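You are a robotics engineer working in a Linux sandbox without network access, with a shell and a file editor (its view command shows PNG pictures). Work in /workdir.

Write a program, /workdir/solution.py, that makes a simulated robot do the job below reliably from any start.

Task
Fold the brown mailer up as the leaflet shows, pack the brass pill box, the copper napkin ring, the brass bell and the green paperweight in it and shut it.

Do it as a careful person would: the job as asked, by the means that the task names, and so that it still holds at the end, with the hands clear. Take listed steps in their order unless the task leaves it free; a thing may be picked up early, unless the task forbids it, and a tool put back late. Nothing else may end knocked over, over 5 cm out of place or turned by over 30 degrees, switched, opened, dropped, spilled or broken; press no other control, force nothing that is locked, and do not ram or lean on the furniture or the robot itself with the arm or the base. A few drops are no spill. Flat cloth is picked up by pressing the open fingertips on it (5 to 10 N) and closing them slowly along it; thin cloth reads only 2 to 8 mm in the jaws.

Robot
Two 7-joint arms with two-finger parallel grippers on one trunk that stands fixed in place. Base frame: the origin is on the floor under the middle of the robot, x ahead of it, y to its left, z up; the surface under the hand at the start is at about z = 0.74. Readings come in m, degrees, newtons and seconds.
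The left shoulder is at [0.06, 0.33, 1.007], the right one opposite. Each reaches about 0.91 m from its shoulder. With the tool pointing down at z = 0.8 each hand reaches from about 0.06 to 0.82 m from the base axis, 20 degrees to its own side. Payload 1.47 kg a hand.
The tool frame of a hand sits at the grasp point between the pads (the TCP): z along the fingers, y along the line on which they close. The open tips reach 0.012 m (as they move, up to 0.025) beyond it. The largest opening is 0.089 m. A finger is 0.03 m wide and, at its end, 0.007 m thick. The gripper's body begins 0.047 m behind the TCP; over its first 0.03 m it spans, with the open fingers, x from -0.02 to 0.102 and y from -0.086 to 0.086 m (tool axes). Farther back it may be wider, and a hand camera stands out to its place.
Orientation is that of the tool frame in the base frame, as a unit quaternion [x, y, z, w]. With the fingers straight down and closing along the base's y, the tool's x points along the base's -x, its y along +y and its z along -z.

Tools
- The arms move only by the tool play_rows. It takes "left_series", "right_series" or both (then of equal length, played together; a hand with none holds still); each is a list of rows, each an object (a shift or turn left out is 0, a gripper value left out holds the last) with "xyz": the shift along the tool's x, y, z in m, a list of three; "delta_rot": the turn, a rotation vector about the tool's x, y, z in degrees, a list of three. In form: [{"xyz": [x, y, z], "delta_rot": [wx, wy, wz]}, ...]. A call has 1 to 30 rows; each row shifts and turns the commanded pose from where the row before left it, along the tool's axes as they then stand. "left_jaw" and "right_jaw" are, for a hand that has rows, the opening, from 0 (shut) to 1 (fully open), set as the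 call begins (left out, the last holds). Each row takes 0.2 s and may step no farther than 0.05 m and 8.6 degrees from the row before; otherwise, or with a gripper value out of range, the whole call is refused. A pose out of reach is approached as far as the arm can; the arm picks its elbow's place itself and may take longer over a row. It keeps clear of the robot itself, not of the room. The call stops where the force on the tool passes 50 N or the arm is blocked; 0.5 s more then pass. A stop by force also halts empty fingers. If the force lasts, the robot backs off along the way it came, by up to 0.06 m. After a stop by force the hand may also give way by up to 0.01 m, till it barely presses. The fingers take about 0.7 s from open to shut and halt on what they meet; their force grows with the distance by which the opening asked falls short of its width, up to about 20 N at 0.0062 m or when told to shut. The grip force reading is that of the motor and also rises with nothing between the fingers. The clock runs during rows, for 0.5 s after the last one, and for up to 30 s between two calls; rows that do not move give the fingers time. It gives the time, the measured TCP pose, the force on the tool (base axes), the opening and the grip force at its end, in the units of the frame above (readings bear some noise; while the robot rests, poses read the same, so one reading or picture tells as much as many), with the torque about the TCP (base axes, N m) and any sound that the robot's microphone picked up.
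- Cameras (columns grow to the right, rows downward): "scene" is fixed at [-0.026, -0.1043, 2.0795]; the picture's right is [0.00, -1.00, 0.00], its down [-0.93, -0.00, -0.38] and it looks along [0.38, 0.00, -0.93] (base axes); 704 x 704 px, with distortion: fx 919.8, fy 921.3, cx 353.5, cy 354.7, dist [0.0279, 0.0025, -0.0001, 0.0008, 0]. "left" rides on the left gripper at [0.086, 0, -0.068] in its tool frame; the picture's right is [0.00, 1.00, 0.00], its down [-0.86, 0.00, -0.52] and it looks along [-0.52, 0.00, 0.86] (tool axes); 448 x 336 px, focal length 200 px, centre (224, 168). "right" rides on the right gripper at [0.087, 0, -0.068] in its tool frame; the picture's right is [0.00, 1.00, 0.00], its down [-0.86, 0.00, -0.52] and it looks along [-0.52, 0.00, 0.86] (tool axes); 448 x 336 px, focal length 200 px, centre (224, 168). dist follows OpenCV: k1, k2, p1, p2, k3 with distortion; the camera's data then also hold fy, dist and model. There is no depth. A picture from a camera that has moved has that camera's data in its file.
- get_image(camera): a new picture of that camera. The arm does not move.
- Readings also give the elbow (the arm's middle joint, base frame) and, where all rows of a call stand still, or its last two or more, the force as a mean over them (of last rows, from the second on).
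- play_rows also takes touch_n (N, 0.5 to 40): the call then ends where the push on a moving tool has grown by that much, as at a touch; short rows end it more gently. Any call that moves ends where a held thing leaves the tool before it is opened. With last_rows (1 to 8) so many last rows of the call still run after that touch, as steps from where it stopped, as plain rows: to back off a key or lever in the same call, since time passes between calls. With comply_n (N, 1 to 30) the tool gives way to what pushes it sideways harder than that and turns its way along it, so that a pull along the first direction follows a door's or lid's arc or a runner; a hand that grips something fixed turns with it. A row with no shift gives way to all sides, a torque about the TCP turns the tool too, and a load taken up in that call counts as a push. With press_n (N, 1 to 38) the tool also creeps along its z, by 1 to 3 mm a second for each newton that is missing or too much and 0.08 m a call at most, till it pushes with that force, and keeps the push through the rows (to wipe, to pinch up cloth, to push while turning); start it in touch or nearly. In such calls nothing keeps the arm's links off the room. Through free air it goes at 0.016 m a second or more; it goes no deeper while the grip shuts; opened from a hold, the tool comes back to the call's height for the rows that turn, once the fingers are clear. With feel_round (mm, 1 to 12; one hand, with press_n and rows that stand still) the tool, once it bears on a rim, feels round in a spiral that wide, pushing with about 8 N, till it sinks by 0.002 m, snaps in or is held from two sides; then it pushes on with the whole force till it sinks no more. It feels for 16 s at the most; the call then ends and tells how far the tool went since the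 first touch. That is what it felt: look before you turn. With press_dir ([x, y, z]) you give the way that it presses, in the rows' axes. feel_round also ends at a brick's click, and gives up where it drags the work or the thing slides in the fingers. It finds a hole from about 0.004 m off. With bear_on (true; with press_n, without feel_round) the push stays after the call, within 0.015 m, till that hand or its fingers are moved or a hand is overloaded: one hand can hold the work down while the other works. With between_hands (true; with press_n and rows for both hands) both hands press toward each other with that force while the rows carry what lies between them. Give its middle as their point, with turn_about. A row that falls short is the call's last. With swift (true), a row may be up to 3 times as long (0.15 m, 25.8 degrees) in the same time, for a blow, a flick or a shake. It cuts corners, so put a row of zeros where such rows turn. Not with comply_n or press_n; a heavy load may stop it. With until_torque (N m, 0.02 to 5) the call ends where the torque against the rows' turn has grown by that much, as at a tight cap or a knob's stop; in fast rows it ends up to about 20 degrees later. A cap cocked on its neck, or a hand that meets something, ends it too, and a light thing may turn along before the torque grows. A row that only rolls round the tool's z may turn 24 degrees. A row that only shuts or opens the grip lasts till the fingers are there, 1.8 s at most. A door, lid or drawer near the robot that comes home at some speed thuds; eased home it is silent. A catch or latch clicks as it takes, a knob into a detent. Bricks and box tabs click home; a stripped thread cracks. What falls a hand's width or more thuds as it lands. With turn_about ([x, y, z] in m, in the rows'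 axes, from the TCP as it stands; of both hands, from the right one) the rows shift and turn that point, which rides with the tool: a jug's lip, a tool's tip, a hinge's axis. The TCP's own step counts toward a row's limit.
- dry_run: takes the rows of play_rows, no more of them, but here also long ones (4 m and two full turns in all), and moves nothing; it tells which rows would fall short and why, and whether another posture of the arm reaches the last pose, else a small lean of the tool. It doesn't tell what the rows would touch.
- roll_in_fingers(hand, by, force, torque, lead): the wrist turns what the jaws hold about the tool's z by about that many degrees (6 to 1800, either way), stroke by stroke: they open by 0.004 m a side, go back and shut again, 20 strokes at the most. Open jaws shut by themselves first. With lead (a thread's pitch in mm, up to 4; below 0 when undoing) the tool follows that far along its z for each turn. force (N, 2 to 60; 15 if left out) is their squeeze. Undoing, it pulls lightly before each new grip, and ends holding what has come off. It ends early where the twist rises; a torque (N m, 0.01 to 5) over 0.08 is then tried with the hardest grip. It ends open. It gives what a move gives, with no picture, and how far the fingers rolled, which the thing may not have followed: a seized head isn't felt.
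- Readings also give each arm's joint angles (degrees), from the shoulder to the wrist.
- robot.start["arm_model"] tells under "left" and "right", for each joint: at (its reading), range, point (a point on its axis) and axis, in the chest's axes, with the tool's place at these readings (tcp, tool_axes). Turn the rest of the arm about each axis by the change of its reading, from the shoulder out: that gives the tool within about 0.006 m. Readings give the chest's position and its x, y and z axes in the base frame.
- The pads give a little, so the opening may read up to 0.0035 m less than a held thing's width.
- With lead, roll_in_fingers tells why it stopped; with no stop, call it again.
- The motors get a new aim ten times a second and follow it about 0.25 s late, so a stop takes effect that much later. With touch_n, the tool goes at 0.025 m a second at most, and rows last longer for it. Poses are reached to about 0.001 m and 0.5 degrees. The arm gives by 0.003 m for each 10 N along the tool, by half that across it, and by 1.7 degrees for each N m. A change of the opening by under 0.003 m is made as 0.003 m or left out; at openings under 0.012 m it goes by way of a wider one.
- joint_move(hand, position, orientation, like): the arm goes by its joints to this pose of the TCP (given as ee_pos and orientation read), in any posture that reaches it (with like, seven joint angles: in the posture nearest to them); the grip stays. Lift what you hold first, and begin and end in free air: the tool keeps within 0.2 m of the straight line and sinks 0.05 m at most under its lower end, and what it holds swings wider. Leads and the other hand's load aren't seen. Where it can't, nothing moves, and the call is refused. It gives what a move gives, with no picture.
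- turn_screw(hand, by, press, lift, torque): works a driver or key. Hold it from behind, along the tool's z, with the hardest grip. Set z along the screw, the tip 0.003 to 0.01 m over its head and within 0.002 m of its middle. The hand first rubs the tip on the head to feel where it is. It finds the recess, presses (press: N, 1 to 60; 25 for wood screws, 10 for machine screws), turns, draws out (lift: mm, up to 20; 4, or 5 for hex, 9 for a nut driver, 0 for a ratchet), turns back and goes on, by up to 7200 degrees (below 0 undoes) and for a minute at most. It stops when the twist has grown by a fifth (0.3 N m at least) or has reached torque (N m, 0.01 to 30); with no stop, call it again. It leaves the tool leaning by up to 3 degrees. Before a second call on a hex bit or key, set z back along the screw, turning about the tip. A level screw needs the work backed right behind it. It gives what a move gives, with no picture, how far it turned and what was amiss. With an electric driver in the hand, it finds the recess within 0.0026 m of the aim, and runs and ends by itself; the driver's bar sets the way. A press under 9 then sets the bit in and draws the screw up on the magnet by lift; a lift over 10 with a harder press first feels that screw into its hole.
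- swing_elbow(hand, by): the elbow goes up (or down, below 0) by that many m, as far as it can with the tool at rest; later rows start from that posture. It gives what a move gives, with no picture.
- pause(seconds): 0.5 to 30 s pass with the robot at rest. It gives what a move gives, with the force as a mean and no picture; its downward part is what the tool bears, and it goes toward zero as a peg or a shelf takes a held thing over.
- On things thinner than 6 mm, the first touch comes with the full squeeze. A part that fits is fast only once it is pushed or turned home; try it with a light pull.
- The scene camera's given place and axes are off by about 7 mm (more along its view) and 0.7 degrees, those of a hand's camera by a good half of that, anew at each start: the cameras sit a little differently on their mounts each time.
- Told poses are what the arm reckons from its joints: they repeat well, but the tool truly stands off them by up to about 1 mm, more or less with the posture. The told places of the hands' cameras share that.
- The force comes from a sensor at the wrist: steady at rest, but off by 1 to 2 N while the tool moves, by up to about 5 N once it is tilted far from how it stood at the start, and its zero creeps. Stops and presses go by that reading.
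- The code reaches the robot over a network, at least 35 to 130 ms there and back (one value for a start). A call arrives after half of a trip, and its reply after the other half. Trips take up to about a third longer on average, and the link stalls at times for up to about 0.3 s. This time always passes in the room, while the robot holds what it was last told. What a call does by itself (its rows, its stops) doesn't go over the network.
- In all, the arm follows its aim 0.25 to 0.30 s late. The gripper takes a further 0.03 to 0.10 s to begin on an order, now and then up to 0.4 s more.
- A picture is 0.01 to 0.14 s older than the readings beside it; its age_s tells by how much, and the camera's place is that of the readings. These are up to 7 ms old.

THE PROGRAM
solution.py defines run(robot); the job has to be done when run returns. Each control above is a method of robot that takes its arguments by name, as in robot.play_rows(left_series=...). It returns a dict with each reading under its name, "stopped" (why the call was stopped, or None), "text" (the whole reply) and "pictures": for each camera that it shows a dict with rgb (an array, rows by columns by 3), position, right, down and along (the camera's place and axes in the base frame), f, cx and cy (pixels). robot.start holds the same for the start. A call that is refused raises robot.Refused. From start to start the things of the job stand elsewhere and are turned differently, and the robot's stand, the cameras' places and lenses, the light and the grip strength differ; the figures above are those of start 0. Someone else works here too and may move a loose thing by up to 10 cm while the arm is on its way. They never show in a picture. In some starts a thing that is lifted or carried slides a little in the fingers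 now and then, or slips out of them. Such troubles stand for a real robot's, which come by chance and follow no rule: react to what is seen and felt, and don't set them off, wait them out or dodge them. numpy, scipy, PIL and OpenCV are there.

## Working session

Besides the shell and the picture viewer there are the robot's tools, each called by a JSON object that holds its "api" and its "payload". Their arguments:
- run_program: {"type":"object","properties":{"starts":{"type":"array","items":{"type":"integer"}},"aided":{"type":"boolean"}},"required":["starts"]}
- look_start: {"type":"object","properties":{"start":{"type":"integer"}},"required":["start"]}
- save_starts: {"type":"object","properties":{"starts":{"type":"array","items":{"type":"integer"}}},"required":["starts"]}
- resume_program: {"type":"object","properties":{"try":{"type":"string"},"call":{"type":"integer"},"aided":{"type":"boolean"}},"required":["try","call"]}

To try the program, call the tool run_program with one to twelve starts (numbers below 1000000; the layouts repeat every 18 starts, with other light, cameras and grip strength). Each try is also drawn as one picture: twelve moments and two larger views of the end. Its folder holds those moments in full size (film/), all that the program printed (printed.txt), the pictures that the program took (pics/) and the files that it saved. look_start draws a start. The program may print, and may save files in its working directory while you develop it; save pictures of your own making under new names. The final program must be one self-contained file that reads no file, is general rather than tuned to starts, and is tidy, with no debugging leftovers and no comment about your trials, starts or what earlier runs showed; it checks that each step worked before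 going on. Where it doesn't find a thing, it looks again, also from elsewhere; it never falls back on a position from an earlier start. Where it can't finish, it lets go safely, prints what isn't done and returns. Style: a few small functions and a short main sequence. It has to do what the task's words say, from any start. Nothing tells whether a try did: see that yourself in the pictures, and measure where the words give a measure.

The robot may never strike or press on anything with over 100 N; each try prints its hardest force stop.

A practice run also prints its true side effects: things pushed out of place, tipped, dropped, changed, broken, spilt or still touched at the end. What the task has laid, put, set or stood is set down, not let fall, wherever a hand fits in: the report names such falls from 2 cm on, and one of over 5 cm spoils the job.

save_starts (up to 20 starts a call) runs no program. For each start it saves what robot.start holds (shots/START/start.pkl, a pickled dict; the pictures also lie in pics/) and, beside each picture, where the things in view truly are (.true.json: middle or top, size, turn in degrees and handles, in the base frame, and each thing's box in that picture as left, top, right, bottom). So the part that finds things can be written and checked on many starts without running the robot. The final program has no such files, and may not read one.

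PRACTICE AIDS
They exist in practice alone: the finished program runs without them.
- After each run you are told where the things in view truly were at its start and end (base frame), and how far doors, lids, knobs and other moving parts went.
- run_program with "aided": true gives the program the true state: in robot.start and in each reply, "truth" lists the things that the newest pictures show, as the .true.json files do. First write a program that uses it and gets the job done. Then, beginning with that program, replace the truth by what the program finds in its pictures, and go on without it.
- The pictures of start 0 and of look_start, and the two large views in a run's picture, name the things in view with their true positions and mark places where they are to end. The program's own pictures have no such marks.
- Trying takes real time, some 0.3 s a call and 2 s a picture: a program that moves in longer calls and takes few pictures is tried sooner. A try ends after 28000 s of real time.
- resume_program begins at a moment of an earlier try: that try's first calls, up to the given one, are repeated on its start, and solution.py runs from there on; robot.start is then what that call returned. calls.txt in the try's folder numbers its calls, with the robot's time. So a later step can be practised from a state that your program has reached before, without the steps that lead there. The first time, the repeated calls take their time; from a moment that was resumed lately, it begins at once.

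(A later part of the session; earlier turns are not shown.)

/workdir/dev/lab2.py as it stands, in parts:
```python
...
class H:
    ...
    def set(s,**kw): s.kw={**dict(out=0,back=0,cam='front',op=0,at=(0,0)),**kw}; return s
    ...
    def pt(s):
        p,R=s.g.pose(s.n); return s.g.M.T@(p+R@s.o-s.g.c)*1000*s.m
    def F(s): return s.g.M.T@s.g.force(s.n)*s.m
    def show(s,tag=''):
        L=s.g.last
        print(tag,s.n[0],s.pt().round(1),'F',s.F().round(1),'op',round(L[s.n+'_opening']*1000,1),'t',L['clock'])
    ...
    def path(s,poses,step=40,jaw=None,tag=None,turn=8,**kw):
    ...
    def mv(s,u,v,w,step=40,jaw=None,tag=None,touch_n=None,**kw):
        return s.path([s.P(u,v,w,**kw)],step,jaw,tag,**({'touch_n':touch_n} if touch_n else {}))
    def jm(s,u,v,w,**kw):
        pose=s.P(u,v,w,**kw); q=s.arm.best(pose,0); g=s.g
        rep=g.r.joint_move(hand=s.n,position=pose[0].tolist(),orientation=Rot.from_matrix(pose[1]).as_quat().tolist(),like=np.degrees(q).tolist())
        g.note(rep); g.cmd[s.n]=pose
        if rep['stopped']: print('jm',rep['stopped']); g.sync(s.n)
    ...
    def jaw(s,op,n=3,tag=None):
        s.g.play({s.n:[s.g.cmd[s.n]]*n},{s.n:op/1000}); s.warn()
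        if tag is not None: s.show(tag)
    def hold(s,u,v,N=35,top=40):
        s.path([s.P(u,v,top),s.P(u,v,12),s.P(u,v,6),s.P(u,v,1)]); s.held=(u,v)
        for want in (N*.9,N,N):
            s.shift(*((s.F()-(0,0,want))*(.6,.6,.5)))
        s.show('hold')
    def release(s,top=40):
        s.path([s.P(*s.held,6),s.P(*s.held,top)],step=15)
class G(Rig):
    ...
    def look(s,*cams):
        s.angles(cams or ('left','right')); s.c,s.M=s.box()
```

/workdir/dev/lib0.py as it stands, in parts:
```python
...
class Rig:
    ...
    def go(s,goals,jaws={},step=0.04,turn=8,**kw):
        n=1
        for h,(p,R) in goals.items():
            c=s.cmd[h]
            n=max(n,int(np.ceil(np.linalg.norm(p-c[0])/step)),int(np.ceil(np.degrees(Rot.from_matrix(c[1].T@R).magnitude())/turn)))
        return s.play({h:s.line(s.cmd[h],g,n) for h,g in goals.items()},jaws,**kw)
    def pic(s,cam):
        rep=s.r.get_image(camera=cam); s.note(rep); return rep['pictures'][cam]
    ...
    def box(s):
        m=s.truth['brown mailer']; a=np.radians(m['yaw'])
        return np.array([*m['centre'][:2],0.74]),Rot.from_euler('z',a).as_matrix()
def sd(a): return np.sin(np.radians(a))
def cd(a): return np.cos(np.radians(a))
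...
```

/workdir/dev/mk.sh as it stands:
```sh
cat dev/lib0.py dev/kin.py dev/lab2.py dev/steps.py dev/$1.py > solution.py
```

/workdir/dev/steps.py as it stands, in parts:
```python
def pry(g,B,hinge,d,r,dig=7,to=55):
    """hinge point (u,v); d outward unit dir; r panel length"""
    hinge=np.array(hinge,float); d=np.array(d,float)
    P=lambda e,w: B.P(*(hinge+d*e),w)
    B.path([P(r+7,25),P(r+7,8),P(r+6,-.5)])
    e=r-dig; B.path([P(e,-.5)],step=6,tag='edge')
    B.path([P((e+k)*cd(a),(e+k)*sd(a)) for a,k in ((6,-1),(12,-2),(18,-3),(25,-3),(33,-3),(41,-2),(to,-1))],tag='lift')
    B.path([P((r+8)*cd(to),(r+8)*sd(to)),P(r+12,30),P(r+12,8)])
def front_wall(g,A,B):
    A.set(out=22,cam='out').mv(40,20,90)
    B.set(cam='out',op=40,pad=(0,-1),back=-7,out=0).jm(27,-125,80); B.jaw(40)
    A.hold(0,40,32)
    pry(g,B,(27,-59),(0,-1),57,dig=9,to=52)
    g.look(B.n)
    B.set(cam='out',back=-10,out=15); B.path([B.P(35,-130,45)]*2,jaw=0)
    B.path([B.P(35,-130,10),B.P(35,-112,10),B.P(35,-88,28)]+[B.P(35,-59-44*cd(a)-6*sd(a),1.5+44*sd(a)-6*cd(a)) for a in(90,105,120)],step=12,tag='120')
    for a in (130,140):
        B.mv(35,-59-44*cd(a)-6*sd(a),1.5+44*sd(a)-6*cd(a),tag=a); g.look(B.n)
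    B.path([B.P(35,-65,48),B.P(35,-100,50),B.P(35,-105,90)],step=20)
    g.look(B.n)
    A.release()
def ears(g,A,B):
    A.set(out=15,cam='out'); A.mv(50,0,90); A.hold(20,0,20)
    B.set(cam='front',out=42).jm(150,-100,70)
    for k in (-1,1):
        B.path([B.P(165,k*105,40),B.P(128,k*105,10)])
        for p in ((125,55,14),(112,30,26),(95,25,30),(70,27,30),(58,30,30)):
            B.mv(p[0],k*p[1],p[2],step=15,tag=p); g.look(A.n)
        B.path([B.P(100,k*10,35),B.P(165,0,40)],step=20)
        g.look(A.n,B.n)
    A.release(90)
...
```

{"api": "resume_program", "payload": {"try": "023_start17", "call": 37, "aided": true}}

```text
start 17: the program ran to its end; ended at 113 s after 58 calls; force stops 0; side effects: none; picture: runs/024_start17/film.png
truly, at the start (base frame, m): brown mailer middle [0.475, -0.036, 0.741], turned -85.0 degrees; brass pill box middle [0.407, 0.306, 0.751], turned 72.0 degrees; brown mailer inside top [0.479, -0.036, 0.743], turned -85.0 degrees; copper napkin ring middle [0.607, 0.298, 0.753], turned 92.0 degrees; brass bell middle [0.394, -0.298, 0.756], turned -61.0 degrees; green paperweight middle [0.634, -0.183, 0.749], turned 23.0 degrees; brown mailer left inner wall middle [0.459, 0.15, 0.741], turned to 0.0 degrees (shut 90.0, open 0.0); brown mailer left wall top middle [0.461, 0.118, 0.741], turned to 0.0 degrees (shut 90.0, open 0.0); brown mailer left outer wall middle [0.464, 0.086, 0.741], turned to -0.0 degrees (shut 90.0, open 0.0); brown mailer left back ear middle [0.551, 0.087, 0.741], turned to 0.0 degrees (shut 90.0, open 0.0); brown mailer left front ear middle [0.378, 0.072, 0.741], turned to -0.0 degrees (shut 90.0, open 0.0); brown mailer right front ear middle [0.398, -0.16, 0.741], turned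 to -0.0 degrees (shut 90.0, open 0.0); brown mailer right wall top middle [0.488, -0.191, 0.741], turned to 0.0 degrees (shut 90.0, open 0.0); brown mailer right inner wall middle [0.491, -0.222, 0.741], turned to 0.0 degrees (shut 90.0, open 0.0); brown mailer right outer wall middle [0.485, -0.159, 0.741], turned to -0.0 degrees (shut 90.0, open 0.0); brown mailer left lid wing middle [0.641, 0.082, 0.741], turned to 0.0 degrees (shut 90.0, open 0.0)
truly, at the end (base frame, m): brown mailer middle [0.482, -0.051, 0.741], turned -90.0 degrees; brass pill box middle [0.407, 0.306, 0.751], turned 72.0 degrees; brown mailer inside top [0.486, -0.051, 0.743], turned -90.0 degrees; copper napkin ring middle [0.607, 0.298, 0.753], turned 92.0 degrees; brass bell middle [0.394, -0.298, 0.756], turned -61.0 degrees; green paperweight middle [0.634, -0.183, 0.749], turned 23.0 degrees; brown mailer left inner wall middle [0.481, 0.135, 0.742], turned to 0.0 degrees (shut 90.0, open 0.0); brown mailer left wall top middle [0.481, 0.104, 0.742], turned to 0.0 degrees (shut 90.0, open 0.0); brown mailer left outer wall middle [0.482, 0.071, 0.742], turned to 0.1 degrees (shut 90.0, open 0.0); brown mailer left back ear middle [0.534, 0.047, 0.778], turned to 72.1 degrees (shut 90.0, open 0.0); brown mailer back wall middle [0.557, -0.051, 0.766], turned to 57.8 degrees (shut 90.0, open 0.0); brown mailer left front ear middle [0.395, 0.064, 0.742], turned to 0.6 degrees (shut 90.0, open 0.0); brown mailer lid middle [0.603, -0.05, 0.839], turned to -0.2 degrees (shut 90.0, open 0.0); brown mailer right lid wing middle [0.604, -0.154, 0.84], turned to 0.5 degrees (shut 90.0, open 0.0); brown mailer front wall middle [0.395, -0.052, 0.742], turned to 0.1 degrees (shut 90.0, open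 0.0); brown mailer left lid wing middle [0.597, 0.051, 0.844], turned to 20.7 degrees (shut 90.0, open 0.0)
truly, parts that move: brown mailer left inner wall turns from 90 (shut) to 0 (open) degrees: 0 at the start, 0 to 0 on the way, 0 at the end; brown mailer left wall top turns from 90 (shut) to 0 (open) degrees: 0 at the start, 0 to 0 on the way, 0 at the end; brown mailer left outer wall turns from 90 (shut) to 0 (open) degrees: -0 at the start, -0 to 0.7 on the way, 0.1 at the end; brown mailer left back ear turns from 90 (shut) to 0 (open) degrees: 0 at the start, -0.1 to 143.2 on the way, 72.1 at the end; brown mailer left front ear turns from 90 (shut) to 0 (open) degrees: -0 at the start, -0 to 0.6 on the way, 0.6 at the end; brown mailer right front ear turns from 90 (shut) to 0 (open) degrees: -0 at the start, -0 to 0.4 on the way, 0.4 at the end; brown mailer right wall top turns from 90 (shut) to 0 (open) degrees: 0 at the start, 0 to 0 on the way, 0 at the end; brown mailer right inner wall turns from 90 (shut) to 0 (open) degrees: 0 at the start, 0 to 0 on the way, 0 at the end
 0.6, 'left lid wing': 20.7, 'right lid wing': 0.5} [0.482, -0.051, 0.741] -89.0 0
140 l [ 34.8 -29.2  35. ] F [0.2 0.2 0. ] op 0.0 t 81.0
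   ANG {'back wall': 59.2, 'left front ear': 0.6, 'left lid wing': 20.7, 'right lid wing': 0.5} [0.482, -0.051, 0.741] -89.0 0
   ANG {'back wall': 59.2, 'left front ear': 0.6, 'left lid wing': 20.7, 'right lid wing': 0.5} [0.482, -0.051, 0.741] -89.0 0
hold r [18.8  0.7  6.7] F [-0.1  0.4 18.6] op 0.0 t 90.6
(125, 55, 14) l [125.5 -55.2  13.6] F [-0.1  0.4  0. ] op 0.0 t 95.3
   ANG {'back wall': 59.2, 'left front ear': 0.6, 'right front ear': 0.4} [0.483, -0.051, 0.741] -90.0 0
(112, 30, 26) l [112.  -30.5  26. ] F [-0.   0.4 -0.2] op 0.0 t 96.5
   ANG {'back wall': 59.2, 'left front ear': 0.6, 'right front ear': 0.4} [0.483, -0.051, 0.741] -90.0 0
(95, 25, 30) l [ 94.6 -25.4  30.5] F [-0.1  0.2 -0.3] op 0.0 t 97.6
   ANG {'back wall': 59.2, 'left front ear': 0.6, 'right front ear': 0.4} [0.483, -0.051, 0.741] -90.0 0
(70, 27, 30) l [ 69.6 -27.   29.8] F [-0.2  0.4 -0.2] op 0.0 t 98.6
   ANG {'back wall': 59.2, 'left front ear': 0.6, 'right front ear': 0.4} [0.483, -0.051, 0.741] -90.0 0
(58, 30, 30) l [ 58.2 -29.9  30.3] F [-0.1  0.1 -0.3] op 0.0 t 99.4
   ANG {'back wall': 59.2, 'left front ear': 0.6, 'right front ear': 0.4} [0.483, -0.051, 0.741] -90.0 0
   ANG {'back wall': 59.2, 'left front ear': 0.6, 'right front ear': 0.4} [0.483, -0.051, 0.741] -90.0 0
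(125, 55, 14) l [124.8  55.2  14.3] F [-0.   1.4 -0.6] op 0.0 t 104.5
   ANG {'back wall': 68.6, 'left back ear': 38.6, 'left lid wing': 20.7, 'right front ear': 0.4} [0.483, -0.051, 0.741] -90.0 0
(112, 30, 26) l [111.9  30.1  26.2] F [ 0.4  0.6 -0.3] op 0.0 t 105.8
   ANG {'back wall': 65.6, 'left back ear': 71.9, 'left front ear': 0.6, 'left lid wing': 20.7} [0.483, -0.051, 0.741] -90.0 0
(95, 25, 30) l [95.3 25.  30.1] F [ 0.6  0.5 -0.6] op 0.0 t 106.8
   ANG {'back wall': 63.8, 'left back ear': 90.7, 'left front ear': 0.6, 'left lid wing': 20.7} [0.483, -0.051, 0.741] -90.0 0
(70, 27, 30) l [69.7 26.8 29.5] F [0.8 0.1 0.3] op 0.0 t 107.9
   ANG {'back wall': 62.0, 'left back ear': 131.6, 'left front ear': 0.6, 'left lid wing': 20.7} [0.483, -0.051, 0.741] -90.0 0
(58, 30, 30) l [57.8 29.5 30.3] F [ 0.5 -0.1  0. ] op 0.0 t 108.7
   ANG {'back wall': 58.2, 'left back ear': 143.2, 'left lid wing': 20.7} [0.483, -0.051, 0.741] -90.0 0
   ANG {'back wall': 57.9, 'left back ear': 72.1, 'left front ear': 0.6, 'right front ear': 0.4} [0.483, -0.051, 0.741] -90.0 0
```

```bash
cd /workdir; cat runs/024*/printed.txt | head -16
```

```text
   ANG {'back wall': 60.6, 'front wall': 1.3, 'left front ear': 0.6, 'left lid wing': 20.7, 'right front ear': 0.4} [0.477, -0.051, 0.741] -88.0 0
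hold r [-1.5 41.   8.4] F [-1.8  1.5 27.5] op 0.0 t 68.8
edge l [  26.8 -114.2    0.8] F [  2.7 -11.2   6.6] op 42.0 t 71.4
lift l [ 26.8 -87.9  37.1] F [ 0.3 -0.1  0. ] op 40.0 t 73.6
   ANG {'back wall': 59.2, 'left front ear': 0.6, 'left lid wing': 20.7, 'right front ear': 0.4, 'right lid wing': 0.5} [0.482, -0.051, 0.741] -89.0 0
120 l [ 35.5 -42.9  43.1] F [-0.1 -0.   0. ] op 0.0 t 79.3
130 l [ 34.4 -35.6  39.7] F [-0.  0.  0.] op 0.0 t 80.1
   ANG {'back wall': 59.2, 'left front ear': 0.6, 'left lid wing': 20.7, 'right lid wing': 0.5} [0.482, -0.051, 0.741] -89.0 0
140 l [ 34.8 -29.2  35. ] F [0.2 0.2 0. ] op 0.0 t 81.0
   ANG {'back wall': 59.2, 'left front ear': 0.6, 'left lid wing': 20.7, 'right lid wing': 0.5} [0.482, -0.051, 0.741] -89.0 0
   ANG {'back wall': 59.2, 'left front ear': 0.6, 'left lid wing': 20.7, 'right lid wing': 0.5} [0.482, -0.051, 0.741] -89.0 0
hold r [18.8  0.7  6.7] F [-0.1  0.4 18.6] op 0.0 t 90.6
(125, 55, 14) l [125.5 -55.2  13.6] F [-0.1  0.4  0. ] op 0.0 t 95.3
   ANG {'back wall': 59.2, 'left front ear': 0.6, 'right front ear': 0.4} [0.483, -0.051, 0.741] -90.0 0
(112, 30, 26) l [112.  -30.5  26. ] F [-0.   0.4 -0.2] op 0.0 t 96.5
   ANG {'back wall': 59.2, 'left front ear': 0.6, 'right front ear': 0.4} [0.483, -0.051, 0.741] -90.0 0
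```

```bash
cd /workdir; cat > dev/e14.py <<'EOF'
def trial(g,B,tag,dig,w0,u=27,**kw):
    B.set(**kw); op=kw.get('op',0)
    P=lambda e,w: B.P(u,-59-e,w); r=57
    B.path([P(r+9,12)]*3,jaw=op)
    B.path([P(r+7,8),P(r+6,w0)],tag='table')
    e=r-dig; B.path([P(e,w0)],step=6); f0=B.F(); p0=B.pt()
    out=[]
    for a in (5,9,13,17):
        B.path([P((e-1)*cd(a),(e-1)*sd(a))])
        out.append('%.1f %.1f (%.1f %.1f)'%(*B.F()[1:],*B.pt()[1:]))
        B.g.pic(B.n); out.append('a=%.1f'%g.truth['brown mailer front wall']['now'])
        if abs(B.F()[1])<1: break
    print(tag,dig,w0,f0.round(1),p0[1:].round(1),'|',' | '.join(out))
    B.path([P(r+8,30)]); B.path([P(r+8,12)])
    g.pic(B.n); g.c,g.M=g.box()
def run(robot):
    g=G(robot); A,B=g.R,g.L; g.look('left','right')
    A.set(out=22,cam='out').mv(40,20,90)
    B.set(cam='out',op=40,pad=(0,-1),back=-7,out=0).jm(27,-125,80); B.jaw(40)
    A.hold(0,40,32)
    trial(g,B,'pad',9,-.5,cam='out',op=40,pad=(0,-1),back=-7)
    trial(g,B,'pad',9,-.5,cam='out',op=60,pad=(0,-1),back=-4)
    trial(g,B,'pad',9,-3,cam='out',op=60,pad=(0,-1),back=-4)
EOF
sh dev/mk.sh e14
```

```text
(no output)
```

{"api": "resume_program", "payload": {"try": "023_start17", "call": 37, "aided": true}}

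```text
start 17: the program ran to its end; ended at 94 s after 51 calls; force stops 0; side effects: order box is still touched; picture: runs/025_start17/film.png
truly, at the start (base frame, m): brown mailer middle [0.475, -0.036, 0.741], turned -85.0 degrees; brass pill box middle [0.407, 0.306, 0.751], turned 72.0 degrees; brown mailer inside top [0.479, -0.036, 0.743], turned -85.0 degrees; copper napkin ring middle [0.607, 0.298, 0.753], turned 92.0 degrees; brass bell middle [0.394, -0.298, 0.756], turned -61.0 degrees; green paperweight middle [0.634, -0.183, 0.749], turned 23.0 degrees; brown mailer left inner wall middle [0.459, 0.15, 0.741], turned to 0.0 degrees (shut 90.0, open 0.0); brown mailer left wall top middle [0.461, 0.118, 0.741], turned to 0.0 degrees (shut 90.0, open 0.0); brown mailer left outer wall middle [0.464, 0.086, 0.741], turned to -0.0 degrees (shut 90.0, open 0.0); brown mailer left back ear middle [0.551, 0.087, 0.741], turned to 0.0 degrees (shut 90.0, open 0.0); brown mailer left front ear middle [0.378, 0.072, 0.741], turned to -0.0 degrees (shut 90.0, open 0.0); brown mailer right front ear middle [0.398, -0.16, 0.741], turned to -0.0 degrees (shut 90.0, open 0.0); brown mailer right wall top middle [0.488, -0.191, 0.741], turned to 0.0 degrees (shut 90.0, open 0.0); brown mailer right inner wall middle [0.491, -0.222, 0.741], turned to 0.0 degrees (shut 90.0, open 0.0); brown mailer right outer wall middle [0.485, -0.159, 0.741], turned to -0.0 degrees (shut 90.0, open 0.0); brown mailer left lid wing middle [0.641, 0.082, 0.741], turned to 0.0 degrees (shut 90.0, open 0.0)
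truly, at the end (base frame, m): brown mailer middle [0.483, -0.051, 0.741], turned -90.0 degrees; brass pill box middle [0.407, 0.306, 0.751], turned 72.0 degrees; brown mailer inside top [0.487, -0.051, 0.743], turned -90.0 degrees; copper napkin ring middle [0.607, 0.298, 0.753], turned 92.0 degrees; green paperweight middle [0.634, -0.183, 0.749], turned 23.0 degrees; brown mailer back wall middle [0.556, -0.051, 0.767], turned to 59.2 degrees (shut 90.0, open 0.0); brown mailer front wall middle [0.395, -0.051, 0.742], turned to 0.0 degrees (shut 90.0, open 0.0); brown mailer left front ear middle [0.396, 0.065, 0.742], turned to 0.6 degrees (shut 90.0, open 0.0); brown mailer lid middle [0.601, -0.051, 0.841], turned to -0.2 degrees (shut 90.0, open 0.0); brown mailer right back ear middle [0.556, -0.167, 0.765], turned to -0.2 degrees (shut 90.0, open 0.0); brown mailer right outer wall middle [0.483, -0.173, 0.742], turned to 0.2 degrees (shut 90.0, open 0.0); brown mailer left back ear middle [0.556, 0.065, 0.765], turned to -0.1 degrees (shut 90.0, open 0.0); brown mailer left outer wall middle [0.482, 0.072, 0.742], turned to 0.1 degrees (shut 90.0, open 0.0); brown mailer right lid wing middle [0.601, -0.154, 0.842], turned to 0.5 degrees (shut 90.0, open 0.0); brown mailer right front ear middle [0.396, -0.167, 0.742], turned to 0.4 degrees (shut 90.0, open 0.0); brown mailer left lid wing middle [0.595, 0.051, 0.846], turned to 20.7 degrees (shut 90.0, open 0.0)
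truly, parts that move: brown mailer left inner wall turns from 90 (shut) to 0 (open) degrees: 0 at the start, 0 to 0 on the way, 0 at the end; brown mailer left wall top turns from 90 (shut) to 0 (open) degrees: 0 at the start, 0 to 0 on the way, 0 at the end; brown mailer left outer wall turns from 90 (shut) to 0 (open) degrees: -0 at the start, -0 to 0.2 on the way, 0.1 at the end; brown mailer left back ear turns from 90 (shut) to 0 (open) degrees: 0 at the start, -0.1 to 0 on the way, -0.1 at the end; brown mailer left front ear turns from 90 (shut) to 0 (open) degrees: -0 at the start, -0 to 0.6 on the way, 0.6 at the end; brown mailer right front ear turns from 90 (shut) to 0 (open) degrees: -0 at the start, -0 to 0.4 on the way, 0.4 at the end; brown mailer right wall top turns from 90 (shut) to 0 (open) degrees: 0 at the start, 0 to 0 on the way, 0 at the end; brown mailer right inner wall turns from 90 (shut) to 0 (open) degrees: 0 at the start, 0 to 0 on the way, 0 at the end
   ANG {'back wall': 60.6, 'front wall': 1.3, 'left front ear': 0.6, 'left lid wing': 20.7, 'right front ear': 0.4} [0.477, -0.051, 0.741] -88.0 0
hold r [-1.7 40.9  8.4] F [-1.8  1.5 27.5] op 0.0 t 68.8
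table l [  26.9 -121.8    1. ] F [0.6 0.5 2.9] op 40.0 t 71.2
pad 9 -0.5 [  2.7 -11.6   6.5] [-114.2    0.8] | -10.0 -0.5 (-113.2 2.0) | a=2.4 | -10.3 -0.9 (-112.9 4.6) | a=4.7 | -10.6 -1.1 (-112.6 7.1) | a=7.5 | -10.8 -1.4 (-112.0 10.3) | a=10.5
table l [  27.  -122.5    0.9] F [0.5 0.6 2.3] op 60.0 t 79.6
pad 9 -0.5 [  1.1 -11.9   5. ] [-115.2    0.4] | -10.2 -0.4 (-113.5 1.0) | a=1.0 | -9.7 -0.7 (-113.0 5.0) | a=4.4 | -10.6 -0.8 (-112.6 7.2) | a=6.9 | -10.3 -1.2 (-112.2 10.9) | a=10.3
table l [  27.1 -122.1    0.6] F [ 2.  -1.8  7.5] op 60.9 t 88.1
pad 9 -3 [  1.6 -12.3  10. ] [-114.6    0.1] | -10.4 -0.2 (-113.7 1.9) | a=1.6 | -10.4 -0.6 (-113.4 4.9) | a=4.6 | -10.1 -0.7 (-113.0 7.7) | a=7.3 | -10.3 -1.0 (-112.6 10.6) | a=10.3
```

```bash
cd /workdir; python3 - <<'EOF'
s=open('dev/steps.py').read()
s=s.replace("    B.path([P((e+k)*cd(a),(e+k)*sd(a)) for a,k in ((6,-1),(12,-2),(18,-3),(25,-3),(33,-3),(41,-2),(to,-1))],tag='lift')",
"""    for A in np.array_split(np.arange(6,to+1,1.5),5):
        B.path([P((e-min(2,a/8))*cd(a),(e-min(2,a/8))*sd(a)) for a in A],tag='lift%d'%A[-1])
        if r>50: g.look(B.n)""")
s=s.replace("""            B.mv(p[0],k*p[1],p[2],step=15,tag=p); g.look(A.n)
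""","""            B.mv(p[0],k*p[1],p[2],step=15)
        B.mv(55,k*45,24,step=15,tag='ear'); g.look(A.n)
""")
open('dev/steps.py','w').write(s)
EOF
sh dev/mk.sh e13
```

```text
(no output)
```

{"api": "resume_program", "payload": {"try": "023_start17", "call": 37, "aided": true}}

```text
start 17: the program ran to its end; ended at 123 s after 61 calls; force stops 0; side effects: none; picture: runs/026_start17/film.png
truly, at the start (base frame, m): brown mailer middle [0.475, -0.036, 0.741], turned -85.0 degrees; brass pill box middle [0.407, 0.306, 0.751], turned 72.0 degrees; brown mailer inside top [0.479, -0.036, 0.743], turned -85.0 degrees; copper napkin ring middle [0.607, 0.298, 0.753], turned 92.0 degrees; brass bell middle [0.394, -0.298, 0.756], turned -61.0 degrees; green paperweight middle [0.634, -0.183, 0.749], turned 23.0 degrees; brown mailer left inner wall middle [0.459, 0.15, 0.741], turned to 0.0 degrees (shut 90.0, open 0.0); brown mailer left wall top middle [0.461, 0.118, 0.741], turned to 0.0 degrees (shut 90.0, open 0.0); brown mailer left outer wall middle [0.464, 0.086, 0.741], turned to -0.0 degrees (shut 90.0, open 0.0); brown mailer left back ear middle [0.551, 0.087, 0.741], turned to 0.0 degrees (shut 90.0, open 0.0); brown mailer left front ear middle [0.378, 0.072, 0.741], turned to -0.0 degrees (shut 90.0, open 0.0); brown mailer right front ear middle [0.398, -0.16, 0.741], turned to -0.0 degrees (shut 90.0, open 0.0); brown mailer right wall top middle [0.488, -0.191, 0.741], turned to 0.0 degrees (shut 90.0, open 0.0); brown mailer right inner wall middle [0.491, -0.222, 0.741], turned to 0.0 degrees (shut 90.0, open 0.0); brown mailer right outer wall middle [0.485, -0.159, 0.741], turned to -0.0 degrees (shut 90.0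, open 0.0); brown mailer left lid wing middle [0.641, 0.082, 0.741], turned to 0.0 degrees (shut 90.0, open 0.0)
truly, at the end (base frame, m): brown mailer middle [0.487, -0.049, 0.741], turned -91.0 degrees; brass pill box middle [0.407, 0.306, 0.751], turned 72.0 degrees; brown mailer inside top [0.491, -0.05, 0.743], turned -91.0 degrees; copper napkin ring middle [0.607, 0.298, 0.753], turned 92.0 degrees; brass bell middle [0.394, -0.298, 0.756], turned -61.0 degrees; green paperweight middle [0.634, -0.183, 0.749], turned 23.0 degrees; brown mailer left inner wall middle [0.491, 0.137, 0.742], turned to 0.0 degrees (shut 90.0, open 0.0); brown mailer left wall top middle [0.491, 0.105, 0.742], turned to -0.0 degrees (shut 90.0, open 0.0); brown mailer left outer wall middle [0.49, 0.073, 0.742], turned to 0.1 degrees (shut 90.0, open 0.0); brown mailer left back ear middle [0.546, 0.042, 0.779], turned to 85.0 degrees (shut 90.0, open 0.0); brown mailer left front ear middle [0.403, 0.068, 0.742], turned to 0.6 degrees (shut 90.0, open 0.0); brown mailer back wall middle [0.565, -0.051, 0.764], turned to 49.6 degrees (shut 90.0, open 0.0); brown mailer lid middle [0.621, -0.052, 0.829], turned to -0.1 degrees (shut 90.0, open 0.0); brown mailer front wall middle [0.4, -0.048, 0.742], turned to 0.1 degrees (shut 90.0, open 0.0); brown mailer right outer wall middle [0.485, -0.172, 0.742], turned to 0.2 degrees (shut 90.0, open 0.0); brown mailer right back ear middle [0.562, -0.167, 0.763], turned to -0.2 degrees (shut 90.0, open 0.0)
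truly, parts that move: brown mailer left inner wall turns from 90 (shut) to 0 (open) degrees: 0 at the start, 0 to 0 on the way, 0 at the end; brown mailer left wall top turns from 90 (shut) to 0 (open) degrees: 0 at the start, 0 to 0 on the way, -0 at the end; brown mailer left outer wall turns from 90 (shut) to 0 (open) degrees: -0 at the start, -0 to 0.2 on the way, 0.1 at the end; brown mailer left back ear turns from 90 (shut) to 0 (open) degrees: 0 at the start, -0.1 to 160.1 on the way, 85 at the end; brown mailer left front ear turns from 90 (shut) to 0 (open) degrees: -0 at the start, -0 to 0.6 on the way, 0.6 at the end; brown mailer right front ear turns from 90 (shut) to 0 (open) degrees: -0 at the start, -0 to 0.4 on the way, 0.4 at the end; brown mailer right wall top turns from 90 (shut) to 0 (open) degrees: 0 at the start, 0 to 0 on the way, 0 at the end; brown mailer right inner wall turns from 90 (shut) to 0 (open) degrees: 0 at the start, 0 to 0 on the way, 0 at the end
   ANG {'back wall': 60.6, 'front wall': 1.3, 'left front ear': 0.6, 'left lid wing': 20.7, 'right front ear': 0.4} [0.477, -0.051, 0.741] -88.0 0
hold r [-1.3 40.4  8.1] F [ 0.5 -0.9 30.1] op 0.0 t 68.9
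edge l [  26.4 -114.     1. ] F [  2.  -11.9   6.4] op 42.3 t 71.4
lift15 l [  28.1 -111.6    8.6] F [  0.6 -11.1  -1.1] op 42.0 t 73.4
   ANG {'back wall': 60.0, 'front wall': 8.6, 'left front ear': 0.6, 'right front ear': 0.4, 'right lid wing': 0.5} [0.48, -0.05, 0.741] -89.0 0
lift25 l [  28.2 -109.4   15.9] F [  1.2 -11.9  -1.3] op 42.0 t 75.5
   ANG {'back wall': 59.0, 'front wall': 15.2, 'left front ear': 0.6, 'right front ear': 0.4, 'right lid wing': 0.5} [0.483, -0.05, 0.741] -90.0 0
lift34 l [ 27.4 -97.3  26.2] F [0.1 0.1 0.1] op 40.0 t 77.3
   ANG {'back wall': 58.8, 'left front ear': 0.6, 'right front ear': 0.4, 'right lid wing': 0.5} [0.485, -0.05, 0.741] -91.0 0
lift43 l [ 27.  -92.5  31.7] F [-0.   0.   0.1] op 40.0 t 79.2
   ANG {'back wall': 58.8, 'left front ear': 0.6, 'right lid wing': 0.5} [0.485, -0.05, 0.741] -91.0 0
lift52 l [ 27.3 -86.9  37. ] F [0.1 0.1 0. ] op 40.0 t 81.0
   ANG {'back wall': 58.8, 'left front ear': 0.6, 'right lid wing': 0.5} [0.485, -0.05, 0.741] -91.0 0
   ANG {'back wall': 58.8, 'left front ear': 0.6, 'right front ear': 0.4, 'right lid wing': 0.5} [0.485, -0.05, 0.741] -91.0 0
120 l [ 35.3 -42.5  43.7] F [ 0.2 -0.1  0.1] op 0.0 t 86.7
130 l [ 35.2 -35.9  40.2] F [-0.2  0.1  0. ] op 0.0 t 87.6
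   ANG {'back wall': 58.8, 'left front ear': 0.6, 'right lid wing': 0.5} [0.485, -0.05, 0.741] -91.0 0
140 l [ 34.8 -29.5  36. ] F [-0.3  0.1  0.1] op 0.0 t 88.5
   ANG {'back wall': 58.8, 'left front ear': 0.6, 'right lid wing': 0.5} [0.485, -0.05, 0.741] -91.0 0
   ANG {'back wall': 58.8, 'left front ear': 0.6, 'right lid wing': 0.5} [0.485, -0.05, 0.741] -91.0 0
hold r [18.9  0.3  6.6] F [-1.   0.2 18.1] op 0.0 t 97.5
ear l [ 54.9 -45.4  23.7] F [-0.2  0.3  0. ] op 0.0 t 107.0
   ANG {'back wall': 58.7, 'left front ear': 0.6, 'right front ear': 0.4} [0.487, -0.049, 0.741] -91.0 0
   ANG {'back wall': 58.7, 'left front ear': 0.6, 'right front ear': 0.4} [0.487, -0.049, 0.741] -91.0 0
ear l [55.1 44.6 24.2] F [ 0.5 -0.   0.4] op 0.0 t 119.0
   ANG {'back wall': 49.6, 'left back ear': 160.0, 'left lid wing': 20.6, 'right front ear': 0.4} [0.487, -0.049, 0.741] -91.0 0
   ANG {'back wall': 49.6, 'left back ear': 85.0, 'left front ear': 0.6, 'right front ear': 0.4} [0.487, -0.049, 0.741] -91.0 0
```

```bash
cd /workdir; cat runs/026*/printed.txt | head -16
```

```text
   ANG {'back wall': 60.6, 'front wall': 1.3, 'left front ear': 0.6, 'left lid wing': 20.7, 'right front ear': 0.4} [0.477, -0.051, 0.741] -88.0 0
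hold r [-1.3 40.4  8.1] F [ 0.5 -0.9 30.1] op 0.0 t 68.9
edge l [  26.4 -114.     1. ] F [  2.  -11.9   6.4] op 42.3 t 71.4
lift15 l [  28.1 -111.6    8.6] F [  0.6 -11.1  -1.1] op 42.0 t 73.4
   ANG {'back wall': 60.0, 'front wall': 8.6, 'left front ear': 0.6, 'right front ear': 0.4, 'right lid wing': 0.5} [0.48, -0.05, 0.741] -89.0 0
lift25 l [  28.2 -109.4   15.9] F [  1.2 -11.9  -1.3] op 42.0 t 75.5
   ANG {'back wall': 59.0, 'front wall': 15.2, 'left front ear': 0.6, 'right front ear': 0.4, 'right lid wing': 0.5} [0.483, -0.05, 0.741] -90.0 0
lift34 l [ 27.4 -97.3  26.2] F [0.1 0.1 0.1] op 40.0 t 77.3
   ANG {'back wall': 58.8, 'left front ear': 0.6, 'right front ear': 0.4, 'right lid wing': 0.5} [0.485, -0.05, 0.741] -91.0 0
lift43 l [ 27.  -92.5  31.7] F [-0.   0.   0.1] op 40.0 t 79.2
   ANG {'back wall': 58.8, 'left front ear': 0.6, 'right lid wing': 0.5} [0.485, -0.05, 0.741] -91.0 0
lift52 l [ 27.3 -86.9  37. ] F [0.1 0.1 0. ] op 40.0 t 81.0
   ANG {'back wall': 58.8, 'left front ear': 0.6, 'right lid wing': 0.5} [0.485, -0.05, 0.741] -91.0 0
   ANG {'back wall': 58.8, 'left front ear': 0.6, 'right front ear': 0.4, 'right lid wing': 0.5} [0.485, -0.05, 0.741] -91.0 0
120 l [ 35.3 -42.5  43.7] F [ 0.2 -0.1  0.1] op 0.0 t 86.7
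130 l [ 35.2 -35.9  40.2] F [-0.2  0.1  0. ] op 0.0 t 87.6
```

```bash
cd /workdir; python3 - <<'EOF'
s=open('dev/steps.py').read()
a=s.index('def pry'); b=s.index('def front_wall')
s=s[:a]+'''def pry(g,A,B,hinge,d,r,dig=7,to=55,brace=0):
    """hinge point (u,v); d outward unit dir; r panel length"""
    hinge=np.array(hinge,float); d=np.array(d,float)
    P=lambda e,w: B.P(*(hinge+d*e),w)
    B.path([P(r+7,25),P(r+7,8),P(r+6,-.5),P(r,-.5)])
    e=r-dig; p,R=g.cmd[A.n]; out=g.M@(np.array([*d,0])*B.m)
    g.go({B.n:P(e,-.5),A.n:(p+out*brace/1000,R)},step=.004); B.show('edge'); A.show()
    for an in np.array_split(np.arange(6,to+1,3.),3):
        B.path([P((e-min(2,a/8))*cd(a),(e-min(2,a/8))*sd(a)) for a in an],tag='lift%d'%an[-1]); A.show()
        if r>50: g.look(B.n)
    g.go({B.n:P((r+8)*cd(to),(r+8)*sd(to)),A.n:(p,R)},step=.008)
    B.path([P(r+12,30),P(r+12,8)])
'''+s[b:]
s=s.replace("pry(g,B,","pry(g,A,B,").replace("57,dig=9,to=52)","57,dig=12,to=55,brace=7)")
s=s.replace("B.mv(55,k*45,24,step=15,tag='ear')","B.mv(55,k*40,26,step=15,tag='ear')")
open('dev/steps.py','w').write(s)
EOF
sh dev/mk.sh e13
```

```text
(no output)
```

{"api": "resume_program", "payload": {"try": "023_start17", "call": 37, "aided": true}}

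```text
start 17: the program ran to its end; ended at 123 s after 58 calls; force stops 0; side effects: none; picture: runs/027_start17/film.png
truly, at the start (base frame, m): brown mailer middle [0.475, -0.036, 0.741], turned -85.0 degrees; brass pill box middle [0.407, 0.306, 0.751], turned 72.0 degrees; brown mailer inside top [0.479, -0.036, 0.743], turned -85.0 degrees; copper napkin ring middle [0.607, 0.298, 0.753], turned 92.0 degrees; brass bell middle [0.394, -0.298, 0.756], turned -61.0 degrees; green paperweight middle [0.634, -0.183, 0.749], turned 23.0 degrees; brown mailer left inner wall middle [0.459, 0.15, 0.741], turned to 0.0 degrees (shut 90.0, open 0.0); brown mailer left wall top middle [0.461, 0.118, 0.741], turned to 0.0 degrees (shut 90.0, open 0.0); brown mailer left outer wall middle [0.464, 0.086, 0.741], turned to -0.0 degrees (shut 90.0, open 0.0); brown mailer left back ear middle [0.551, 0.087, 0.741], turned to 0.0 degrees (shut 90.0, open 0.0); brown mailer left front ear middle [0.378, 0.072, 0.741], turned to -0.0 degrees (shut 90.0, open 0.0); brown mailer right front ear middle [0.398, -0.16, 0.741], turned to -0.0 degrees (shut 90.0, open 0.0); brown mailer right wall top middle [0.488, -0.191, 0.741], turned to 0.0 degrees (shut 90.0, open 0.0); brown mailer right inner wall middle [0.491, -0.222, 0.741], turned to 0.0 degrees (shut 90.0, open 0.0); brown mailer right outer wall middle [0.485, -0.159, 0.741], turned to -0.0 degrees (shut 90.0, open 0.0); brown mailer left lid wing middle [0.641, 0.082, 0.741], turned to 0.0 degrees (shut 90.0, open 0.0)
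truly, at the end (base frame, m): brown mailer middle [0.49, -0.048, 0.741], turned -91.0 degrees; brass pill box middle [0.407, 0.306, 0.751], turned 72.0 degrees; brown mailer inside top [0.494, -0.048, 0.743], turned -91.0 degrees; copper napkin ring middle [0.607, 0.298, 0.753], turned 92.0 degrees; brass bell middle [0.394, -0.298, 0.756], turned -61.0 degrees; green paperweight middle [0.634, -0.183, 0.749], turned 23.0 degrees; brown mailer left inner wall middle [0.493, 0.139, 0.742], turned to 0.0 degrees (shut 90.0, open 0.0); brown mailer left wall top middle [0.493, 0.107, 0.742], turned to -0.0 degrees (shut 90.0, open 0.0); brown mailer left outer wall middle [0.492, 0.075, 0.742], turned to 0.1 degrees (shut 90.0, open 0.0); brown mailer left back ear middle [0.548, 0.045, 0.779], turned to 81.5 degrees (shut 90.0, open 0.0); brown mailer left front ear middle [0.405, 0.07, 0.742], turned to 0.6 degrees (shut 90.0, open 0.0); brown mailer back wall middle [0.567, -0.049, 0.764], turned to 50.8 degrees (shut 90.0, open 0.0); brown mailer lid middle [0.622, -0.05, 0.831], turned to -0.2 degrees (shut 90.0, open 0.0); brown mailer front wall middle [0.402, -0.046, 0.742], turned to 0.0 degrees (shut 90.0, open 0.0); brown mailer right outer wall middle [0.488, -0.17, 0.742], turned to 0.1 degrees (shut 90.0, open 0.0); brown mailer right back ear middle [0.565, -0.165, 0.763], turned to -0.2 degrees (shut 90.0, open 0.0)
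truly, parts that move: brown mailer left inner wall turns from 90 (shut) to 0 (open) degrees: 0 at the start, 0 to 0 on the way, 0 at the end; brown mailer left wall top turns from 90 (shut) to 0 (open) degrees: 0 at the start, 0 to 0 on the way, -0 at the end; brown mailer left outer wall turns from 90 (shut) to 0 (open) degrees: -0 at the start, -0 to 0.2 on the way, 0.1 at the end; brown mailer left back ear turns from 90 (shut) to 0 (open) degrees: 0 at the start, -0.1 to 154.7 on the way, 81.5 at the end; brown mailer left front ear turns from 90 (shut) to 0 (open) degrees: -0 at the start, -0 to 0.6 on the way, 0.6 at the end; brown mailer right front ear turns from 90 (shut) to 0 (open) degrees: -0 at the start, -0 to 0.4 on the way, 0.4 at the end; brown mailer right wall top turns from 90 (shut) to 0 (open) degrees: 0 at the start, 0 to 0.1 on the way, 0.1 at the end; brown mailer right inner wall turns from 90 (shut) to 0 (open) degrees: 0 at the start, 0 to 0 on the way, 0 at the end
   ANG {'back wall': 60.6, 'front wall': 1.3, 'left front ear': 0.6, 'left lid wing': 20.7, 'right front ear': 0.4} [0.477, -0.051, 0.741] -88.0 0
hold r [-0.8 41.2  8.5] F [-1.8  1.7 27. ] op 0.0 t 68.7
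edge l [  26.4 -113.6    0.6] F [  2.8 -15.    8.2] op 42.9 t 71.7
 r [-0.2 39.4  8.3] F [-2.5 10.3 23.1] op 0.0 t 71.7
lift21 l [  27.5 -110.4   11.5] F [  1.4 -16.   -0.4] op 42.9 t 73.5
 r [ 0.1 38.9  8.3] F [-1.9  9.2 23.7] op 0.0 t 73.5
   ANG {'back wall': 60.1, 'front wall': 11.7, 'left front ear': 0.6, 'right front ear': 0.4, 'right lid wing': 0.5} [0.48, -0.05, 0.741] -89.0 0
lift39 l [ 27.2 -92.5  26.9] F [-0.1 -0.2 -0.1] op 40.0 t 75.3
 r [ 1.5 34.2  8.4] F [-0.6  5.8 26.1] op 0.0 t 75.3
   ANG {'back wall': 59.1, 'left front ear': 0.6, 'right lid wing': 0.5} [0.484, -0.05, 0.741] -90.0 0
lift54 l [ 27.  -84.9  34.7] F [ 0.1 -0.1  0.1] op 40.0 t 77.0
 r [ 0.9 30.3  8.4] F [-0.6  5.6 26.2] op 0.0 t 77.0
   ANG {'back wall': 59.1, 'left front ear': 0.6, 'right lid wing': 0.5} [0.484, -0.05, 0.741] -90.0 0
   ANG {'back wall': 59.1, 'left front ear': 0.6, 'right front ear': 0.4, 'right lid wing': 0.5} [0.484, -0.05, 0.741] -90.0 0
120 l [ 34.9 -42.   42.9] F [-0.1 -0.   0. ] op 0.0 t 84.4
130 l [ 34.5 -35.1  39. ] F [ 0.1  0.1 -0.1] op 0.0 t 85.2
   ANG {'back wall': 59.1, 'left front ear': 0.6, 'right lid wing': 0.5} [0.484, -0.05, 0.741] -90.0 0
140 l [ 34.7 -29.1  34.6] F [-0.2 -0.  -0.1] op 0.0 t 86.1
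   ANG {'back wall': 59.1, 'left front ear': 0.6, 'right lid wing': 0.5} [0.484, -0.05, 0.741] -90.0 0
   ANG {'back wall': 59.1, 'left front ear': 0.6, 'right lid wing': 0.5} [0.484, -0.05, 0.741] -90.0 0
hold r [19.1  1.3  6.5] F [-0.  -1.  19.7] op 0.0 t 95.9
ear l [ 54.8 -40.2  25.7] F [ 0.1  0.4 -0.4] op 0.0 t 106.2
   ANG {'back wall': 58.6, 'left front ear': 0.6, 'right front ear': 0.4} [0.489, -0.048, 0.741] -91.0 0
   ANG {'back wall': 58.6, 'left front ear': 0.6, 'right front ear': 0.4} [0.489, -0.048, 0.741] -91.0 0
ear l [54.6 40.3 26.1] F [ 0.6 -0.4 -0.1] op 0.0 t 118.1
   ANG {'back wall': 50.8, 'left back ear': 154.7, 'left lid wing': 20.6, 'right front ear': 0.4} [0.489, -0.048, 0.741] -91.0 0
   ANG {'back wall': 50.8, 'left back ear': 81.5, 'left front ear': 0.6, 'right front ear': 0.4} [0.489, -0.048, 0.741] -91.0 0
```

```bash
cd /workdir; cat runs/027*/printed.txt | head -8
```

```text
   ANG {'back wall': 60.6, 'front wall': 1.3, 'left front ear': 0.6, 'left lid wing': 20.7, 'right front ear': 0.4} [0.477, -0.051, 0.741] -88.0 0
hold r [-0.8 41.2  8.5] F [-1.8  1.7 27. ] op 0.0 t 68.7
edge l [  26.4 -113.6    0.6] F [  2.8 -15.    8.2] op 42.9 t 71.7
 r [-0.2 39.4  8.3] F [-2.5 10.3 23.1] op 0.0 t 71.7
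lift21 l [  27.5 -110.4   11.5] F [  1.4 -16.   -0.4] op 42.9 t 73.5
 r [ 0.1 38.9  8.3] F [-1.9  9.2 23.7] op 0.0 t 73.5
   ANG {'back wall': 60.1, 'front wall': 11.7, 'left front ear': 0.6, 'right front ear': 0.4, 'right lid wing': 0.5} [0.48, -0.05, 0.741] -89.0 0
lift39 l [ 27.2 -92.5  26.9] F [-0.1 -0.2 -0.1] op 40.0 t 75.3
```

```bash
cd /workdir; python3 - <<'EOF'
s=open('dev/steps.py').read()
s=s.replace("A.set(out=22,cam='out').mv(40,20,90)","A.set(out=28,back=14,cam='out').mv(40,20,90)").replace("A.hold(0,40,32)","A.hold(-5,5,32)").replace("dig=12,to=55,brace=7","dig=10,to=50,brace=4")
s=s.replace("    B.set(cam='out',back=-10,out=15);","    A.release(); A.hold(10,25,25)\n    B.set(cam='out',back=-10,out=15);")
open('dev/steps.py','w').write(s)
EOF
sh dev/mk.sh e13
```

```text
(no output)
```

{"api": "resume_program", "payload": {"try": "023_start17", "call": 37, "aided": true}}

```text
start 17: the program ran to its end; ended at 126 s after 63 calls; force stops 0; side effects: none; picture: runs/028_start17/film.png
truly, at the start (base frame, m): brown mailer middle [0.475, -0.036, 0.741], turned -85.0 degrees; brass pill box middle [0.407, 0.306, 0.751], turned 72.0 degrees; brown mailer inside top [0.479, -0.036, 0.743], turned -85.0 degrees; copper napkin ring middle [0.607, 0.298, 0.753], turned 92.0 degrees; brass bell middle [0.394, -0.298, 0.756], turned -61.0 degrees; green paperweight middle [0.634, -0.183, 0.749], turned 23.0 degrees; brown mailer left inner wall middle [0.459, 0.15, 0.741], turned to 0.0 degrees (shut 90.0, open 0.0); brown mailer left wall top middle [0.461, 0.118, 0.741], turned to 0.0 degrees (shut 90.0, open 0.0); brown mailer left outer wall middle [0.464, 0.086, 0.741], turned to -0.0 degrees (shut 90.0, open 0.0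); brown mailer left back ear middle [0.551, 0.087, 0.741], turned to 0.0 degrees (shut 90.0, open 0.0); brown mailer left front ear middle [0.378, 0.072, 0.741], turned to -0.0 degrees (shut 90.0, open 0.0); brown mailer right front ear middle [0.398, -0.16, 0.741], turned to -0.0 degrees (shut 90.0, open 0.0); brown mailer right wall top middle [0.488, -0.191, 0.741], turned to 0.0 degrees (shut 90.0, open 0.0); brown mailer right inner wall middle [0.491, -0.222, 0.741], turned to 0.0 degrees (shut 90.0, open 0.0); brown mailer right outer wall middle [0.485, -0.159, 0.741], turned to -0.0 degrees (shut 90.0, open 0.0); brown mailer left lid wing middle [0.641, 0.082, 0.741], turned to 0.0 degrees (shut 90.0, open 0.0)
truly, at the end (base frame, m): brown mailer middle [0.487, -0.05, 0.741], turned -89.0 degrees; brass pill box middle [0.407, 0.306, 0.751], turned 72.0 degrees; brown mailer inside top [0.491, -0.05, 0.743], turned -89.0 degrees; copper napkin ring middle [0.607, 0.298, 0.753], turned 92.0 degrees; brass bell middle [0.394, -0.298, 0.756], turned -61.0 degrees; green paperweight middle [0.634, -0.183, 0.749], turned 23.0 degrees; brown mailer left inner wall middle [0.484, 0.137, 0.742], turned to 0.0 degrees (shut 90.0, open 0.0); brown mailer left wall top middle [0.485, 0.105, 0.742], turned to 0.0 degrees (shut 90.0, open 0.0); brown mailer left outer wall middle [0.485, 0.073, 0.742], turned to 0.2 degrees (shut 90.0, open 0.0); brown mailer left back ear middle [0.542, 0.046, 0.779], turned to 79.3 degrees (shut 90.0, open 0.0); brown mailer back wall middle [0.565, -0.048, 0.764], turned to 50.7 degrees (shut 90.0, open 0.0); brown mailer left front ear middle [0.399, 0.065, 0.742], turned to 0.6 degrees (shut 90.0, open 0.0); brown mailer lid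 middle [0.62, -0.047, 0.831], turned to -0.2 degrees (shut 90.0, open 0.0); brown mailer front wall middle [0.4, -0.051, 0.742], turned to 0.0 degrees (shut 90.0, open 0.0); brown mailer right outer wall middle [0.49, -0.172, 0.742], turned to 0.2 degrees (shut 90.0, open 0.0); brown mailer right back ear middle [0.566, -0.164, 0.763], turned to -0.2 degrees (shut 90.0, open 0.0)
truly, parts that move: brown mailer left inner wall turns from 90 (shut) to 0 (open) degrees: 0 at the start, 0 to 0 on the way, 0 at the end; brown mailer left wall top turns from 90 (shut) to 0 (open) degrees: 0 at the start, 0 to 0 on the way, 0 at the end; brown mailer left outer wall turns from 90 (shut) to 0 (open) degrees: -0 at the start, -0 to 0.2 on the way, 0.2 at the end; brown mailer left back ear turns from 90 (shut) to 0 (open) degrees: 0 at the start, -0.1 to 154.3 on the way, 79.3 at the end; brown mailer left front ear turns from 90 (shut) to 0 (open) degrees: -0 at the start, -0 to 0.6 on the way, 0.6 at the end; brown mailer right front ear turns from 90 (shut) to 0 (open) degrees: -0 at the start, -0 to 0.4 on the way, 0.4 at the end; brown mailer right wall top turns from 90 (shut) to 0 (open) degrees: 0 at the start, 0 to 0 on the way, 0 at the end; brown mailer right inner wall turns from 90 (shut) to 0 (open) degrees: 0 at the start, 0 to 0 on the way, 0 at the end
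   ANG {'back wall': 60.6, 'front wall': 1.3, 'left front ear': 0.6, 'left lid wing': 20.7, 'right front ear': 0.4} [0.477, -0.051, 0.741] -88.0 0
hold r [-5.4  4.9  9.4] F [ 0.1 -0.4 29.5] op 0.0 t 69.1
edge l [  26.7 -113.4    1. ] F [  2.2 -12.2   6.6] op 42.3 t 71.9
 r [-5.4  5.   9.5] F [-3.1  7.4 25. ] op 0.0 t 71.9
lift18 l [  26.4 -112.1   10.5] F [  0.6 -14.3  -0.7] op 42.3 t 73.5
 r [-5.4  5.   9.5] F [-3.   7.3 25.2] op 0.0 t 73.5
   ANG {'back wall': 60.4, 'front wall': 10.9, 'left front ear': 0.6, 'right front ear': 0.4} [0.479, -0.05, 0.741] -88.0 0
lift33 l [ 26.4 -96.6  24.9] F [ 0.1 -0.1  0. ] op 40.0 t 75.1
 r [-3.2  2.8  9.3] F [-1.2  6.4 26.5] op 0.0 t 75.1
   ANG {'back wall': 59.8, 'left front ear': 0.6, 'right front ear': 0.4} [0.481, -0.051, 0.741] -89.0 0
lift48 l [ 27.  -89.1  34.1] F [ 0.2 -0.2 -0.2] op 40.0 t 76.8
 r [-4.3  0.7  9.3] F [-1.4  6.2 26.3] op 0.0 t 76.8
   ANG {'back wall': 59.8, 'left front ear': 0.6, 'right front ear': 0.4} [0.481, -0.051, 0.741] -89.0 0
   ANG {'back wall': 59.8, 'left front ear': 0.6, 'right front ear': 0.4} [0.481, -0.051, 0.741] -89.0 0
hold r [10.3 26.5  9.5] F [-0.  -0.9 24.7] op 0.0 t 84.4
120 l [ 35.  -42.5  43.4] F [0.1 0.  0. ] op 0.0 t 88.8
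130 l [ 34.9 -35.7  39.4] F [ 0.  -0.1  0. ] op 0.0 t 89.7
   ANG {'back wall': 59.1, 'left front ear': 0.6, 'right lid wing': 0.5} [0.485, -0.05, 0.741] -89.0 0
140 l [ 35.  -29.   35.8] F [-0.   0.2 -0.1] op 0.0 t 90.5
   ANG {'back wall': 59.1, 'left front ear': 0.6} [0.485, -0.05, 0.741] -89.0 0
   ANG {'back wall': 59.1, 'left front ear': 0.6, 'right lid wing': 0.5} [0.485, -0.05, 0.741] -89.0 0
hold r [19.6  0.7  6.9] F [ 0.7 -1.1 19.5] op 0.0 t 99.3
ear l [ 54.8 -40.2  25.9] F [-0.1  0.6 -0.2] op 0.0 t 110.4
   ANG {'back wall': 59.1, 'left front ear': 0.6, 'right front ear': 0.4} [0.487, -0.05, 0.741] -89.0 0
   ANG {'back wall': 59.1, 'left front ear': 0.6, 'right front ear': 0.4} [0.487, -0.05, 0.741] -89.0 0
ear l [55.3 40.5 26.4] F [ 0.  -0.6 -0.1] op 0.0 t 121.4
   ANG {'back wall': 50.7, 'left back ear': 154.3, 'left lid wing': 20.7, 'right front ear': 0.4} [0.487, -0.05, 0.741] -89.0 0
   ANG {'back wall': 50.7, 'left back ear': 79.3, 'left front ear': 0.6, 'right front ear': 0.4} [0.487, -0.05, 0.741] -89.0 0
```

```bash
cd /workdir; cat runs/028*/printed.txt | head -8
```

```text
   ANG {'back wall': 60.6, 'front wall': 1.3, 'left front ear': 0.6, 'left lid wing': 20.7, 'right front ear': 0.4} [0.477, -0.051, 0.741] -88.0 0
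hold r [-5.4  4.9  9.4] F [ 0.1 -0.4 29.5] op 0.0 t 69.1
edge l [  26.7 -113.4    1. ] F [  2.2 -12.2   6.6] op 42.3 t 71.9
 r [-5.4  5.   9.5] F [-3.1  7.4 25. ] op 0.0 t 71.9
lift18 l [  26.4 -112.1   10.5] F [  0.6 -14.3  -0.7] op 42.3 t 73.5
 r [-5.4  5.   9.5] F [-3.   7.3 25.2] op 0.0 t 73.5
   ANG {'back wall': 60.4, 'front wall': 10.9, 'left front ear': 0.6, 'right front ear': 0.4} [0.479, -0.05, 0.741] -88.0 0
lift33 l [ 26.4 -96.6  24.9] F [ 0.1 -0.1  0. ] op 40.0 t 75.1
```

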